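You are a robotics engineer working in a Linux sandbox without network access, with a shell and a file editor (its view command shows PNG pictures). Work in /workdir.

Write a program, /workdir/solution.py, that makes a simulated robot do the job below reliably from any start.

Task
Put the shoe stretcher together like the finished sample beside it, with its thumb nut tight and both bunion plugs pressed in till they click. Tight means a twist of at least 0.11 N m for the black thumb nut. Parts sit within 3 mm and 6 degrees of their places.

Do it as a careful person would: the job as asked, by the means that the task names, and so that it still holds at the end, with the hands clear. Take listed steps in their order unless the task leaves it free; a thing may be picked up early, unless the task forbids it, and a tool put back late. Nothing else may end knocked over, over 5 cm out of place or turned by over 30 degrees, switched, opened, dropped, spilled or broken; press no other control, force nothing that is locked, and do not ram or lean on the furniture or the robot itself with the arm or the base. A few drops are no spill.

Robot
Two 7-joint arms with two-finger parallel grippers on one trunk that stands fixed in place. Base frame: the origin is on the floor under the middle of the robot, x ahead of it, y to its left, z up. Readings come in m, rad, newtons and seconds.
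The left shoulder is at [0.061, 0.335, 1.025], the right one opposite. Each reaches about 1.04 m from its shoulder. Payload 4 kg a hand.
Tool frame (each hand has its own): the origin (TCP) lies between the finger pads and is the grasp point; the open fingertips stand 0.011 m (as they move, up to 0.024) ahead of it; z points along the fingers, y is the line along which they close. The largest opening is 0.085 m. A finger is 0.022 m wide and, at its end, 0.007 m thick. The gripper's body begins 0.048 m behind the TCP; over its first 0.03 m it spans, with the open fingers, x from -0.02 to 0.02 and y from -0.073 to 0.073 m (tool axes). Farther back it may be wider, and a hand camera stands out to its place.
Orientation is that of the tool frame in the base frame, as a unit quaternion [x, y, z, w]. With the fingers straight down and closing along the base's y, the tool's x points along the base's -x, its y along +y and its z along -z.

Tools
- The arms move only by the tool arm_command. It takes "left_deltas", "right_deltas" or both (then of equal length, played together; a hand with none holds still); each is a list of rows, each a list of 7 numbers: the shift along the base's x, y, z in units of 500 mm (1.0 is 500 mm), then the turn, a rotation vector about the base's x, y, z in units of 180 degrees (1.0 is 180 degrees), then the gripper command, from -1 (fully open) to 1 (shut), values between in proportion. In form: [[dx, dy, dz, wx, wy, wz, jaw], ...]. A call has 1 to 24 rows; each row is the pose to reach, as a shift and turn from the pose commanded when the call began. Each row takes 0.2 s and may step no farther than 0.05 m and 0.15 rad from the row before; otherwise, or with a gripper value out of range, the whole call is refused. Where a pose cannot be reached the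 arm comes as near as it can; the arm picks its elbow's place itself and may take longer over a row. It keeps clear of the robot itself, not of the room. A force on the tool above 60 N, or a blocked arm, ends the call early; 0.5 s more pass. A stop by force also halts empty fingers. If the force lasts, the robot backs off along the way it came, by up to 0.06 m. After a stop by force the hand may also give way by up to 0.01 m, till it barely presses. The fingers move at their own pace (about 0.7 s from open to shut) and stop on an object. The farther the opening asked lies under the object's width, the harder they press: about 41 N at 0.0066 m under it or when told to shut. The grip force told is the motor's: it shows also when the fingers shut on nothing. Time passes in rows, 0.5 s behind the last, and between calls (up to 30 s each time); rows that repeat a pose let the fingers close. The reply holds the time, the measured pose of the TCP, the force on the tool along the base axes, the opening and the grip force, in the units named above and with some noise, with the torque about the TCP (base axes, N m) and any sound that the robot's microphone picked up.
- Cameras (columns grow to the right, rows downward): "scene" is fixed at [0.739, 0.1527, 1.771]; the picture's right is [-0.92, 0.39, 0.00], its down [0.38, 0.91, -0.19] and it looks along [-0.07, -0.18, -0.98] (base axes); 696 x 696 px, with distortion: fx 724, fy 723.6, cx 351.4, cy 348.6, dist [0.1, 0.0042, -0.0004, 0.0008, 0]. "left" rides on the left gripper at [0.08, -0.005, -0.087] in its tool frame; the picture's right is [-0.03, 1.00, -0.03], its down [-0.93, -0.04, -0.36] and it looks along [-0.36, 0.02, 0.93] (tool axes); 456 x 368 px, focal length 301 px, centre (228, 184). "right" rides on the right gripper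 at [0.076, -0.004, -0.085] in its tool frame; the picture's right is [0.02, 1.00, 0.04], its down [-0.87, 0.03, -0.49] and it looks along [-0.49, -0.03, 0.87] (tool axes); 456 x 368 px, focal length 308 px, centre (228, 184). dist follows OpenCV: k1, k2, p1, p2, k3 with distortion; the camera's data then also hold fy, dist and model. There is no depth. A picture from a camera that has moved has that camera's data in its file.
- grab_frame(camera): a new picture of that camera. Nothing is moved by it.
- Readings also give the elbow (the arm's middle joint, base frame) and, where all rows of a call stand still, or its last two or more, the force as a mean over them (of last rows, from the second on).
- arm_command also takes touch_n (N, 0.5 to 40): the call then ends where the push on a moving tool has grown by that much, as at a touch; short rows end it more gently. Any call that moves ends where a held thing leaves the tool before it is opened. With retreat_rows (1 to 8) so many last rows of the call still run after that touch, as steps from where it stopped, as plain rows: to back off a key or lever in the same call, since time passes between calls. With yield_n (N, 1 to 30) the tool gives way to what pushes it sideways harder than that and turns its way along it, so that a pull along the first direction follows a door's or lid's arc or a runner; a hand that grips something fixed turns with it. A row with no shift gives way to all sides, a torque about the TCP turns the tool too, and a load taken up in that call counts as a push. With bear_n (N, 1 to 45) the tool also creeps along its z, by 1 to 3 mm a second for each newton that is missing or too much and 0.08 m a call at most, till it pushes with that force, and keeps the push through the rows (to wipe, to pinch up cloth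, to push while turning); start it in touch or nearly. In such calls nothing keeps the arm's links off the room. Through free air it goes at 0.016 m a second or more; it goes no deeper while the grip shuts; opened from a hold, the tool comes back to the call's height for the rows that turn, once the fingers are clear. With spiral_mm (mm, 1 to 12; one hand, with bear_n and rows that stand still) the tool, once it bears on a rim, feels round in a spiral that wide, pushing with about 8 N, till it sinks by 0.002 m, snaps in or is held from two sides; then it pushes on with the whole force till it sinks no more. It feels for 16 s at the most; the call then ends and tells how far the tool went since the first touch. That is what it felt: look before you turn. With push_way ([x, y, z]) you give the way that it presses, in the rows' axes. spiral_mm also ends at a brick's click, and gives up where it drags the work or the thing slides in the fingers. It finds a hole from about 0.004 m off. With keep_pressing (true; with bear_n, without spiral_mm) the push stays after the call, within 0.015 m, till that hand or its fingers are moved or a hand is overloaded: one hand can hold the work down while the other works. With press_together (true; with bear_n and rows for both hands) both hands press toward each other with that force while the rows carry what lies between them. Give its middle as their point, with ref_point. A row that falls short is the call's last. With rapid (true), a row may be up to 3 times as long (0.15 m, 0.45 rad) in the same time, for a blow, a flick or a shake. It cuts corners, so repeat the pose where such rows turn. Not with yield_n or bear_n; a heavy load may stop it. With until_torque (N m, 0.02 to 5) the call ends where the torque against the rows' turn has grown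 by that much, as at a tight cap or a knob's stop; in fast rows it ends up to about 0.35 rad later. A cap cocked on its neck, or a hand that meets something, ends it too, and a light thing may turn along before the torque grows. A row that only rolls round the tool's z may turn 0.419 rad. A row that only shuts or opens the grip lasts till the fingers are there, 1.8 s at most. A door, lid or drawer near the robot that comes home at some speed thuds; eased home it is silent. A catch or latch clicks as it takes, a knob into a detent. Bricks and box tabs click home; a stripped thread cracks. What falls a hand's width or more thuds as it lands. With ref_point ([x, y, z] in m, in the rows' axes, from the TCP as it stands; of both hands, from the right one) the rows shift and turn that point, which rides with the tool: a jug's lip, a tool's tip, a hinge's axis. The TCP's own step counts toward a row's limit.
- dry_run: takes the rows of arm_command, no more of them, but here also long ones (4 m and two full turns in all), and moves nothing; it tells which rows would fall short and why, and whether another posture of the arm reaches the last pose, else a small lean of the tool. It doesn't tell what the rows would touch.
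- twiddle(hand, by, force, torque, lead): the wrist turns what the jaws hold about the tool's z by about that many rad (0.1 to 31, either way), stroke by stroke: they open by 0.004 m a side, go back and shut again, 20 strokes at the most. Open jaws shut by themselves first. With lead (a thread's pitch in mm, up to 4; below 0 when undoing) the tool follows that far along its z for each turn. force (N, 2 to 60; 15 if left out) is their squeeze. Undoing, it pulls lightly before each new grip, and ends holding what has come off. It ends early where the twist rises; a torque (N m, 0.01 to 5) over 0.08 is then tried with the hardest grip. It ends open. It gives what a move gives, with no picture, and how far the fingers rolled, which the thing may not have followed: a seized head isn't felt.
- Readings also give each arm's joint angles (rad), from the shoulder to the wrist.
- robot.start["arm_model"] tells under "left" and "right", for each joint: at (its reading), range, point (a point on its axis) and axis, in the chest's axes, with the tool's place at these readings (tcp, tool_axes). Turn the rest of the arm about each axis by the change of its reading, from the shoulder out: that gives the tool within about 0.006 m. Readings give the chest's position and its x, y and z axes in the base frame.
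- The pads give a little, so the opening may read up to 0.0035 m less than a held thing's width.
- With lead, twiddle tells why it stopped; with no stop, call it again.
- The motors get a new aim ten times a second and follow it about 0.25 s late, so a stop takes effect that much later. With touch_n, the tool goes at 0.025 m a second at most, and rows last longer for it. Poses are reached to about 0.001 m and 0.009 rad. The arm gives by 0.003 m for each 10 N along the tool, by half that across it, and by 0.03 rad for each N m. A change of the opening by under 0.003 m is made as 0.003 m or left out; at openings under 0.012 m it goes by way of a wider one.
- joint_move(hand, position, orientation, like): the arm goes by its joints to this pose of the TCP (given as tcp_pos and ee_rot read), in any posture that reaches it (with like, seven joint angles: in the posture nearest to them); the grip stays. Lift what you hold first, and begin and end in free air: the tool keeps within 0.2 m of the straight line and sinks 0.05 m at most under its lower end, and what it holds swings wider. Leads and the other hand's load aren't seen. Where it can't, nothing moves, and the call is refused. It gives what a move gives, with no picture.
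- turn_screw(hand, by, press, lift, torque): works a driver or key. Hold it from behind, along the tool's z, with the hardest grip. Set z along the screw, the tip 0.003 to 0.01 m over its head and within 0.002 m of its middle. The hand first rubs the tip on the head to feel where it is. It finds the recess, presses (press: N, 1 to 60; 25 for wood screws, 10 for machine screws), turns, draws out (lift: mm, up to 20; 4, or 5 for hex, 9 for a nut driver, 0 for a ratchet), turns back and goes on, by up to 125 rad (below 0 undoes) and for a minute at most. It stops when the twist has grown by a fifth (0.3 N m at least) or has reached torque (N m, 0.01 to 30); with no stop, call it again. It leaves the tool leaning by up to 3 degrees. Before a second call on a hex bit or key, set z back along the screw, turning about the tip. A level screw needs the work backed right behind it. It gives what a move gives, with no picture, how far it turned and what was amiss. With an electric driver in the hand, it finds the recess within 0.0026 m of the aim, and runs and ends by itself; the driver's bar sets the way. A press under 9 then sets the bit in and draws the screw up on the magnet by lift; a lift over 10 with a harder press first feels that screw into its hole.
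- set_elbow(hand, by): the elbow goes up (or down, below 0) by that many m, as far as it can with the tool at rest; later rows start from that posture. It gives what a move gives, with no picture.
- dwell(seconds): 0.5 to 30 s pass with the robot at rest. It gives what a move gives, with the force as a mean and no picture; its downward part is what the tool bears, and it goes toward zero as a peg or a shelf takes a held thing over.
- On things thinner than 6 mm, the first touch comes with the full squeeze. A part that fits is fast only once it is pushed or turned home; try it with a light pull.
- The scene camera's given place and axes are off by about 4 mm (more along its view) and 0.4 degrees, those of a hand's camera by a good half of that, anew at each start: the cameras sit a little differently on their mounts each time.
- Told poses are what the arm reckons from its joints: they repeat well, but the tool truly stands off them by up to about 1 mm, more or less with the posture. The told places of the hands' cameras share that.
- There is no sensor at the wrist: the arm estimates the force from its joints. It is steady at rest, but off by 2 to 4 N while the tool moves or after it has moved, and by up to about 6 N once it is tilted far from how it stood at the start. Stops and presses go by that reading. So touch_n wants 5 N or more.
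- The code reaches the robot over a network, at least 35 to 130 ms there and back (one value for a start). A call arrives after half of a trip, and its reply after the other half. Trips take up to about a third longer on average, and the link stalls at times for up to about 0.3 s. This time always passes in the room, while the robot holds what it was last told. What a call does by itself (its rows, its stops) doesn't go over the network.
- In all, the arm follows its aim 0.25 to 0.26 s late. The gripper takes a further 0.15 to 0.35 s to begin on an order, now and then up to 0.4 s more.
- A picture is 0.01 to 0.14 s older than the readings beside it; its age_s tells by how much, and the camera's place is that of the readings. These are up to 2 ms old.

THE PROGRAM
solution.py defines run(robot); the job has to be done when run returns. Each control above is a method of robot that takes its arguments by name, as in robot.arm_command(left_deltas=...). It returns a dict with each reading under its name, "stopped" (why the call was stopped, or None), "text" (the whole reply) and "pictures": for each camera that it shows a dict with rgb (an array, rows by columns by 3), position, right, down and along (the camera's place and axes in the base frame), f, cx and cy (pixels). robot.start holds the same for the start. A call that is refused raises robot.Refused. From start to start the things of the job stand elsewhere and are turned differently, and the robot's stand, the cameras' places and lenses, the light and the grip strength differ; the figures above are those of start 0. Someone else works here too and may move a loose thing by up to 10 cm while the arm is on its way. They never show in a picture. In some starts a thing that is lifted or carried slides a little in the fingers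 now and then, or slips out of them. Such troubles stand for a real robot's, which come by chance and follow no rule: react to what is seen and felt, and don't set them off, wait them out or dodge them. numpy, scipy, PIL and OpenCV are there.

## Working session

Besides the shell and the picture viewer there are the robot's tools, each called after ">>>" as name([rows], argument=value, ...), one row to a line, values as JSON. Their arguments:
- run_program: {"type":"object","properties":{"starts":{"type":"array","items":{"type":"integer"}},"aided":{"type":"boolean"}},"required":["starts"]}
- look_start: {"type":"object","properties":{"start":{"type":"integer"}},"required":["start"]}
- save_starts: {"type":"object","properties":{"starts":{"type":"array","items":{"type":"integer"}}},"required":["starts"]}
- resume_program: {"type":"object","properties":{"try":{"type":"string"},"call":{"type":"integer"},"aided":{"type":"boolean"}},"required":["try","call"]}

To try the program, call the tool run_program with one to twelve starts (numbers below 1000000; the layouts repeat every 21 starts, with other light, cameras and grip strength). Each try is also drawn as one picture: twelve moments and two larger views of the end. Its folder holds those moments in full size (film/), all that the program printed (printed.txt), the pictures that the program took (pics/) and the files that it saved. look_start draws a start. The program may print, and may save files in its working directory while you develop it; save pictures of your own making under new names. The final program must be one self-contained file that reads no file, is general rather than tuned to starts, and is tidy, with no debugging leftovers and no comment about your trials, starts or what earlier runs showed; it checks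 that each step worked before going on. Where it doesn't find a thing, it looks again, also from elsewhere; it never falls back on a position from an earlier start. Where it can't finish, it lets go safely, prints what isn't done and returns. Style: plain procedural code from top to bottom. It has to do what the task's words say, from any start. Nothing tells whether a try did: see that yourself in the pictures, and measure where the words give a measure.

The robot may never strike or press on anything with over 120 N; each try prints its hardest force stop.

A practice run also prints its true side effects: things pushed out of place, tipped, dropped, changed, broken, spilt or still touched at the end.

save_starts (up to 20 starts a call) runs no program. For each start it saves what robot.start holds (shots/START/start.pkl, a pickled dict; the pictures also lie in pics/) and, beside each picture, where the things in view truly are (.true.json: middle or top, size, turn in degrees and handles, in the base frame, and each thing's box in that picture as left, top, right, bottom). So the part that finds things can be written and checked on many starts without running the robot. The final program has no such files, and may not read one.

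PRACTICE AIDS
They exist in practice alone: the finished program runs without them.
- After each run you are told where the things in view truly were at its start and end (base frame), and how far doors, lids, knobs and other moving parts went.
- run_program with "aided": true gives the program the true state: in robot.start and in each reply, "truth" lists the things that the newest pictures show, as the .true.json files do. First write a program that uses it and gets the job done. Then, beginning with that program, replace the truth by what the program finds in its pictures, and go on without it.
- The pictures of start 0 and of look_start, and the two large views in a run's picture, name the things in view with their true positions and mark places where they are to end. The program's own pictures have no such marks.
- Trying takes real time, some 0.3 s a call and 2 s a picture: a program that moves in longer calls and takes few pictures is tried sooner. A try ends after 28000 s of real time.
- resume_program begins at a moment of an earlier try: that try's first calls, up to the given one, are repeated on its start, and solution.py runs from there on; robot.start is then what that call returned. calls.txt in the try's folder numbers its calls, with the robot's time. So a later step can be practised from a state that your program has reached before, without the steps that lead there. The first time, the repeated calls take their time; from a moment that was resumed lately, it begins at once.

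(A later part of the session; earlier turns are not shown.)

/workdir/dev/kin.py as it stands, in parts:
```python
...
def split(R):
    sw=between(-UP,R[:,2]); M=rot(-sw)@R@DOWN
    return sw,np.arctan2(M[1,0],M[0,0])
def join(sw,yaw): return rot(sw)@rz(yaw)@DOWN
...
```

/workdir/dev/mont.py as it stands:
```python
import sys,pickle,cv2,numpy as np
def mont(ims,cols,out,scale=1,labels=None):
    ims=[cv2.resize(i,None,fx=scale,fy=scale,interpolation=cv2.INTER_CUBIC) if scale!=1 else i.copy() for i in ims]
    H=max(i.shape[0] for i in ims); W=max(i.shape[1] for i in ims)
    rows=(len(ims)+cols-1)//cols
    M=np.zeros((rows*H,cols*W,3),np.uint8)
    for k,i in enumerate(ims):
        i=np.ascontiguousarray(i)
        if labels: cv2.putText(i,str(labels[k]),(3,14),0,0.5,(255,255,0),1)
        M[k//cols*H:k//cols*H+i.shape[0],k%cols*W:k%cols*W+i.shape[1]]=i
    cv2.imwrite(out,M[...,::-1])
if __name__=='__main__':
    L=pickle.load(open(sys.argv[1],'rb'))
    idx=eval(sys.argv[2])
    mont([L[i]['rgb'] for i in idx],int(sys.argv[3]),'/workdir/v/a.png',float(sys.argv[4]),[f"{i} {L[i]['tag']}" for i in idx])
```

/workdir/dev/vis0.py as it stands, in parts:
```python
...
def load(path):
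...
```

View /workdir/v/a.png

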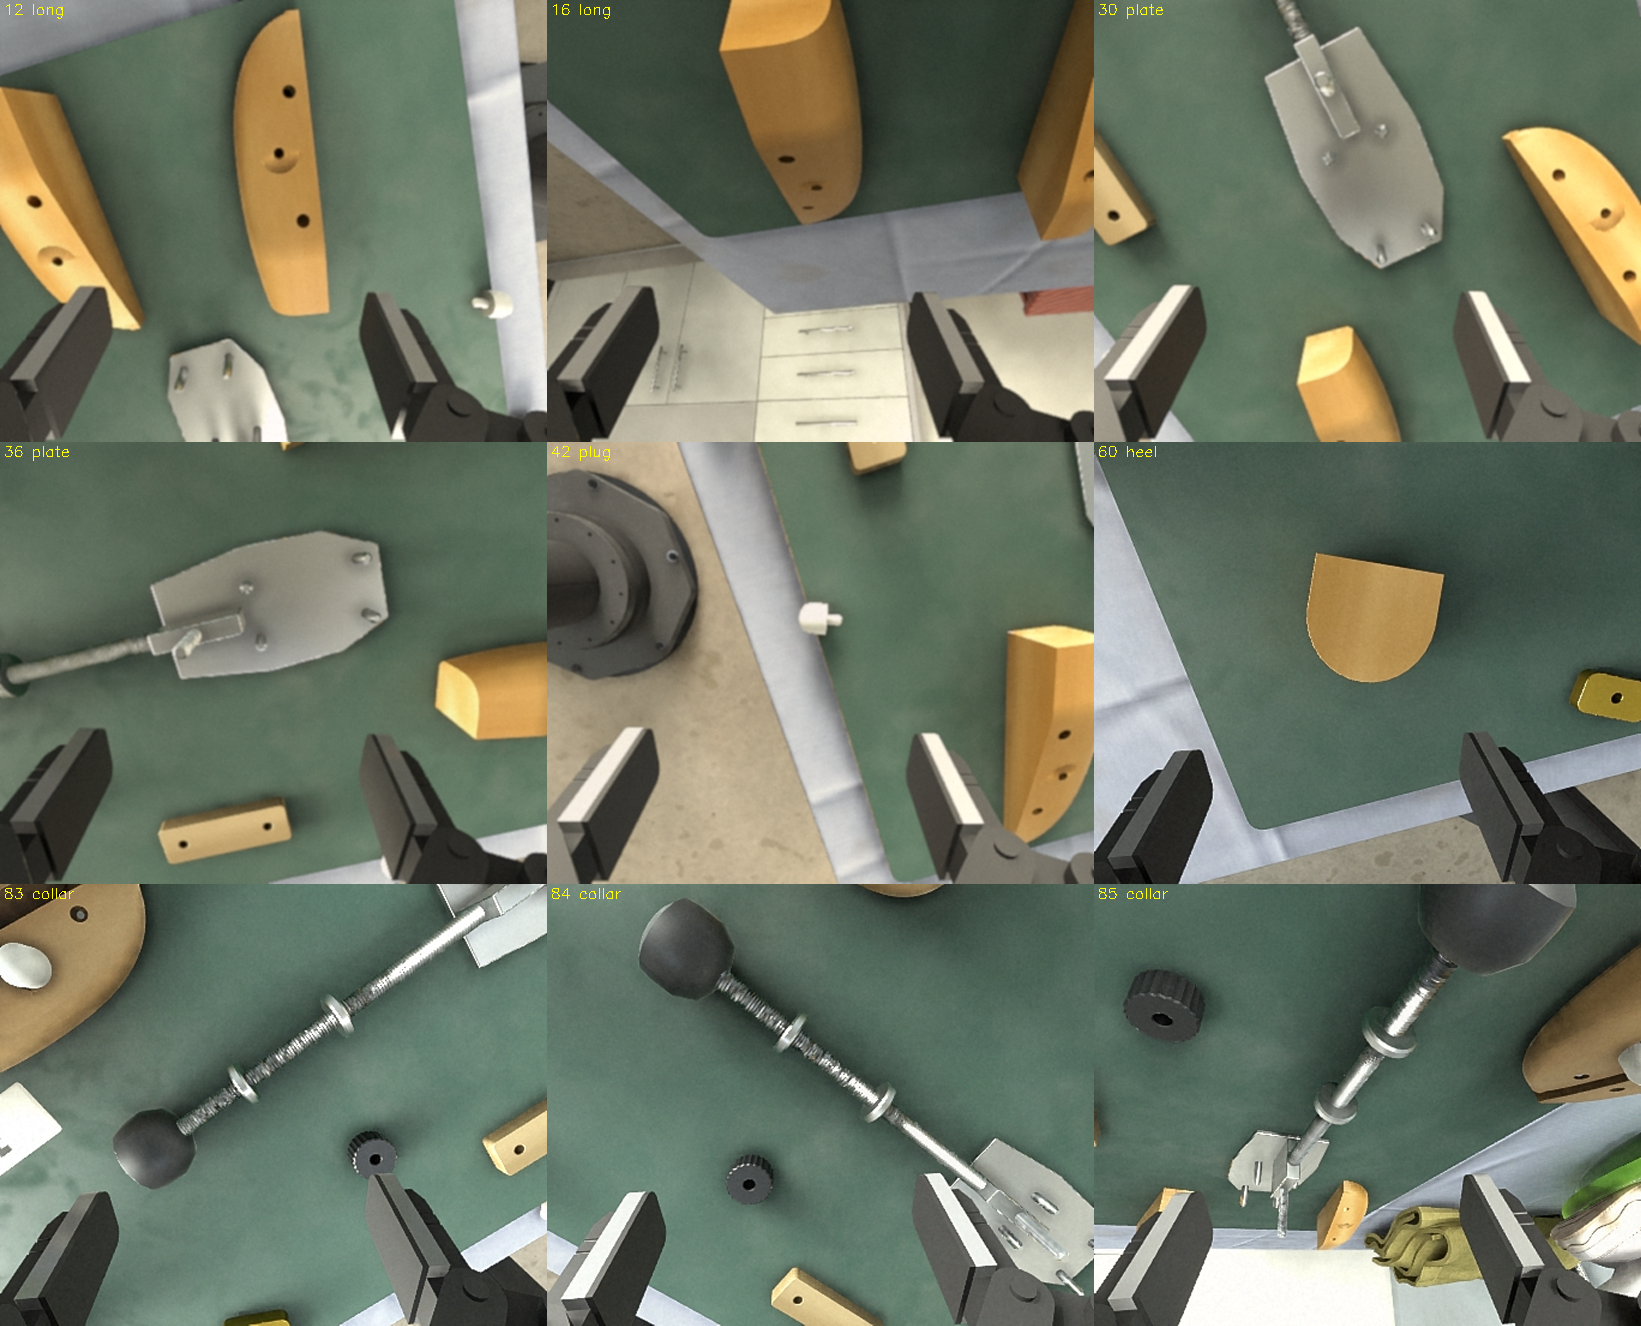

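```bash
cd /workdir && python3 -c "
import json
for s in range(21):
    T={}
    for c in ('scene','left','right'):
        for t in json.load(open(f'shots/{s}/pics/000_{c}.true.json'))['things']:
            T[(t['name'],tuple(t['centre']))]=t
    print(s,' | '.join(f\"{t['name'].split()[-2 if 'toe' not in t['name'] else 0][:5]}{t['name'].split()[-1][:2]} {t['centre'][0]:.3f},{t['centre'][1]:.3f} y{t['yaw']} t{t.get('tilt')}\" for t in T.values() if 'board' not in t['name'] and 'sample' not in t['name']))
print(json.load(open('shots/1/pics/000_scene.true.json')))
"; python3 dev/mont.py runs/006_start33/log.pkl "[87,89,91,0,3,5]" 3 1.2
```

```text
0 stretsp 0.749,0.020 y-90.0 t0 | longbl 0.783,-0.242 y47.0 t0 | shortbl 0.687,-0.264 y-124.0 t0 | bridgpl 0.632,0.167 y93.0 t0 | heelbl 0.643,0.321 y-108.0 t0 | thumbnu 0.597,0.091 y-158.0 t0 | buniopl 0.610,-0.013 y-176.0 t90 | buniopl 0.660,-0.172 y-24.0 t90
1 stretsp 0.746,-0.082 y-105.0 t0 | longbl 0.762,-0.333 y61.0 t0 | shortbl 0.663,-0.312 y-82.0 t0 | bridgpl 0.643,0.095 y176.0 t0 | heelbl 0.695,0.202 y44.0 t0 | thumbnu 0.709,0.054 y-84.0 t0 | buniopl 0.652,-0.069 y151.0 t90 | buniopl 0.657,-0.189 y-132.0 t90
2 stretsp 0.725,-0.059 y-97.0 t0 | longbl 0.774,-0.348 y160.0 t0 | shortbl 0.626,-0.294 y105.0 t0 | bridgpl 0.632,0.119 y173.0 t0 | heelbl 0.764,0.195 y-134.0 t0 | thumbnu 0.595,0.086 y-2.0 t0 | buniopl 0.575,-0.064 y-106.0 t90 | buniopl 0.585,-0.121 y62.0 t90
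3 stretsp 0.738,0.176 y-87.0 t0 | longbl 0.701,-0.090 y116.0 t0 | shortbl 0.848,-0.096 y-19.0 t0 | bridgpl 0.635,0.291 y-170.0 t0 | heelbl 0.580,0.166 y82.0 t0 | thumbnu 0.596,0.321 y-65.0 t0 | buniopl 0.671,0.153 y115.0 t90 | buniopl 0.601,0.093 y-119.0 t90
4 stretsp 0.678,-0.087 y-87.0 t0 | longbl 0.767,-0.145 y-86.0 t0 | shortbl 0.886,-0.146 y52.0 t0 | bridgpl 0.660,0.272 y-26.0 t0 | heelbl 0.685,0.350 y117.0 t0 | thumbnu 0.614,0.236 y45.0 t0 | buniopl 0.627,0.114 y175.0 t180 | buniopl 0.728,0.075 y-44.0 t90
5 stretsp 0.723,-0.017 y-95.0 t0 | longbl 0.767,-0.287 y76.0 t0 | shortbl 0.657,-0.277 y-75.0 t0 | bridgpl 0.606,0.139 y-7.0 t0 | heelbl 0.690,0.201 y144.0 t0 | thumbnu 0.540,-0.023 y-165.0 t40 | buniopl 0.601,-0.040 y51.0 t0 | buniopl 0.565,-0.179 y171.0 t90
6 stretsp 0.750,-0.100 y-73.0 t0 | longbl 0.788,-0.344 y75.0 t0 | shortbl 0.696,-0.310 y-96.0 t0 | bridgpl 0.625,0.088 y-170.0 t0 | heelbl 0.548,0.046 y164.0 t0 | thumbnu 0.621,0.025 y-2.0 t0 | buniopl 0.588,-0.058 y44.0 t90 | buniopl 0.604,-0.113 y19.0 t90
7 stretsp 0.697,-0.071 y-100.0 t0 | longbl 0.596,-0.347 y91.0 t0 | shortbl 0.707,-0.338 y-107.0 t0 | bridgpl 0.587,0.072 y173.0 t0 | heelbl 0.595,0.165 y100.0 t0 | thumbnu 0.536,0.042 y-32.0 t0 | buniopl 0.571,-0.075 y-60.0 t90 | buniopl 0.496,-0.199 y106.0 t90
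8 stretsp 0.686,0.087 y-69.0 t0 | longbl 0.637,-0.160 y33.0 t0 | shortbl 0.755,-0.165 y-166.0 t0 | bridgpl 0.551,0.247 y-21.0 t0 | heelbl 0.680,0.433 y-138.0 t0 | thumbnu 0.532,0.172 y-61.0 t0 | buniopl 0.548,0.029 y-36.0 t90 | buniopl 0.534,-0.036 y12.0 t90
9 stretsp 0.731,-0.046 y-97.0 t0 | longbl 0.752,-0.350 y42.0 t0 | shortbl 0.624,-0.300 y-69.0 t0 | bridgpl 0.620,0.111 y12.0 t0 | heelbl 0.688,0.219 y-180.0 t0 | thumbnu 0.635,-0.073 y-48.0 t0 | buniopl 0.532,-0.074 y78.0 t90 | buniopl 0.546,-0.183 y41.0 t90
10 stretsp 0.699,0.021 y-85.0 t0 | longbl 0.654,-0.254 y-165.0 t0 | shortbl 0.777,-0.234 y-63.0 t0 | bridgpl 0.563,0.169 y177.0 t0 | heelbl 0.525,0.111 y122.0 t0 | thumbnu 0.542,-0.032 y46.0 t0 | buniopl 0.609,-0.020 y35.0 t90 | buniopl 0.508,-0.071 y17.0 t90
11 stretsp 0.713,-0.030 y-78.0 t0 | longbl 0.742,-0.344 y-155.0 t0 | shortbl 0.608,-0.314 y105.0 t0 | bridgpl 0.604,0.127 y-161.0 t0 | heelbl 0.719,0.192 y166.0 t0 | thumbnu 0.541,-0.008 y149.0 t0 | buniopl 0.617,-0.065 y135.0 t90 | buniopl 0.533,-0.216 y-28.0 t90
12 stretsp 0.668,-0.046 y-93.0 t0 | longbl 0.581,-0.292 y-104.0 t0 | shortbl 0.696,-0.297 y85.0 t0 | bridgpl 0.537,0.145 y-30.0 t0 | heelbl 0.629,0.269 y-27.0 t0 | thumbnu 0.593,0.015 y-89.0 t0 | buniopl 0.473,-0.056 y55.0 t90 | buniopl 0.488,-0.170 y-169.0 t90
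13 stretsp 0.684,0.067 y-98.0 t0 | longbl 0.652,-0.172 y91.0 t0 | shortbl 0.751,-0.179 y45.0 t0 | bridgpl 0.570,0.198 y179.0 t0 | heelbl 0.586,0.401 y94.0 t0 | thumbnu 0.529,0.113 y-75.0 t0 | buniopl 0.600,0.044 y-79.0 t90 | buniopl 0.552,-0.019 y139.0 t90
14 stretsp 0.678,0.003 y-92.0 t0 | longbl 0.760,-0.278 y-53.0 t0 | shortbl 0.648,-0.242 y134.0 t0 | bridgpl 0.552,0.156 y168.0 t0 | heelbl 0.594,0.046 y-16.0 t0 | thumbnu 0.518,-0.001 y4.0 t0 | buniopl 0.547,-0.076 y90.0 t90 | buniopl 0.552,-0.113 y-96.0 t90
15 stretsp 0.672,0.044 y-96.0 t0 | longbl 0.684,-0.265 y148.0 t0 | shortbl 0.569,-0.243 y45.0 t0 | bridgpl 0.586,0.136 y-36.0 t0 | heelbl 0.672,0.295 y164.0 t0 | thumbnu 0.516,0.027 y94.0 t0 | buniopl 0.522,-0.132 y72.0 t90 | buniopl 0.635,-0.162 y-73.0 t90
16 stretsp 0.689,0.086 y-75.0 t0 | longbl 0.651,-0.169 y-13.0 t0 | shortbl 0.772,-0.161 y71.0 t0 | bridgpl 0.558,0.209 y-155.0 t0 | heelbl 0.619,0.294 y11.0 t0 | thumbnu 0.515,0.165 y-144.0 t0 | buniopl 0.499,0.064 y30.0 t90 | buniopl 0.611,-0.033 y-145.0 t90
17 stretsp 0.685,-0.043 y-106.0 t0 | longbl 0.593,-0.273 y124.0 t0 | shortbl 0.732,-0.291 y-88.0 t0 | bridgpl 0.560,0.110 y-24.0 t0 | heelbl 0.640,0.237 y-20.0 t0 | thumbnu 0.492,0.112 y-175.0 t0 | buniopl 0.576,-0.031 y66.0 t90 | buniopl 0.511,-0.175 y-157.0 t90
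18 stretsp 0.684,-0.015 y-99.0 t0 | longbl 0.618,-0.277 y62.0 t0 | shortbl 0.746,-0.253 y-24.0 t0 | bridgpl 0.548,0.140 y-179.0 t0 | heelbl 0.590,0.282 y-131.0 t0 | thumbnu 0.508,0.007 y-124.0 t0 | buniopl 0.615,-0.111 y-131.0 t90 | buniopl 0.521,-0.191 y56.0 t90
19 stretsp 0.666,-0.103 y-89.0 t0 | longbl 0.674,-0.364 y160.0 t0 | shortbl 0.551,-0.366 y101.0 t0 | bridgpl 0.558,0.038 y-174.0 t0 | heelbl 0.607,0.156 y-177.0 t0 | thumbnu 0.526,-0.077 y1.0 t0 | buniopl 0.468,-0.112 y122.0 t90 | buniopl 0.458,-0.211 y71.0 t90
20 stretsp 0.756,-0.183 y-99.0 t0 | longbl 0.765,-0.422 y58.0 t0 | shortbl 0.657,-0.415 y27.0 t0 | bridgpl 0.667,0.022 y172.0 t0 | heelbl 0.748,0.122 y-33.0 t0 | thumbnu 0.579,-0.097 y124.0 t0 | buniopl 0.598,-0.136 y-87.0 t90 | buniopl 0.562,-0.255 y-133.0 t90
{'time_s': 0.0, 'things': [{'name': 'stretcher spindle', 'centre': [0.746, -0.082, 0.758], 'size': [0.311, 0.066, 0.063], 'yaw': -105.0, 'tilt': 0, 'foot_top_z': [0.726, 0.789], 'box': [176, 266, 282, 480]}, {'name': 'long toe block', 'centre': [0.762, -0.333, 0.746], 'size': [0.138, 0.037, 0.04], 'yaw': 61.0, 'tilt': 0, 'foot_top_z': [0.726, 0.766], 'box': [196, 147, 265, 237]}, {'name': 'short toe block', 'centre': [0.663, -0.312, 0.746], 'size': [0.128, 0.037, 0.04], 'yaw': -82.0, 'tilt': 0, 'foot_top_z': [0.726, 0.766], 'box': [284, 177, 312, 263]}, {'name': 'brass bridge plate', 'centre': [0.643, 0.095, 0.731], 'size': [0.025, 0.043, 0.008], 'yaw': 176.0, 'tilt': 0, 'foot_top_z': [0.726, 0.735], 'box': [284, 486, 306, 521]}, {'name': 'heel block', 'centre': [0.695, 0.202, 0.751], 'size': [0.047, 0.051, 0.049], 'yaw': 44.0, 'tilt': 0, 'foot_top_z': [0.726, 0.775], 'box': [218, 566, 268, 618]}, {'name': 'black thumb nut', 'centre': [0.709, 0.054, 0.733], 'size': [0.025, 0.025, 0.013], 'yaw': -84.0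, 'tilt': 0, 'foot_top_z': [0.726, 0.74], 'box': [238, 460, 258, 479]}, {'name': 'white bunion plug', 'centre': [0.652, -0.069, 0.734], 'size': [0.015, 0.015, 0.021], 'yaw': 151.0, 'tilt': 90, 'foot_top_z': [0.726, 0.741], 'box': [291, 375, 302, 390]}, {'name': 'white bunion plug', 'centre': [0.657, -0.189, 0.734], 'size': [0.015, 0.015, 0.021], 'yaw': -132.0, 'tilt': 90, 'foot_top_z': [0.726, 0.741], 'box': [291, 294, 307, 305]}, {'name': 'stretcher work board', 'centre': [0.752, -0.061, 0.725], 'size': [0.735, 0.33, 0.021], 'yaw': -95.0, 'tilt': 0, 'foot_top_z': [0.715, 0.736], 'box': [44, 131, 375, 691]}, {'name': 'finished sample stretcher', 'centre': [0.887, 0.119, 0.759], 'size': [0.336, 0.085, 0.065], 'yaw': -95.0, 'tilt': 0, 'foot_top_z': [0.726, 0.792], 'box': [61, 388, 158, 654]}]}
```

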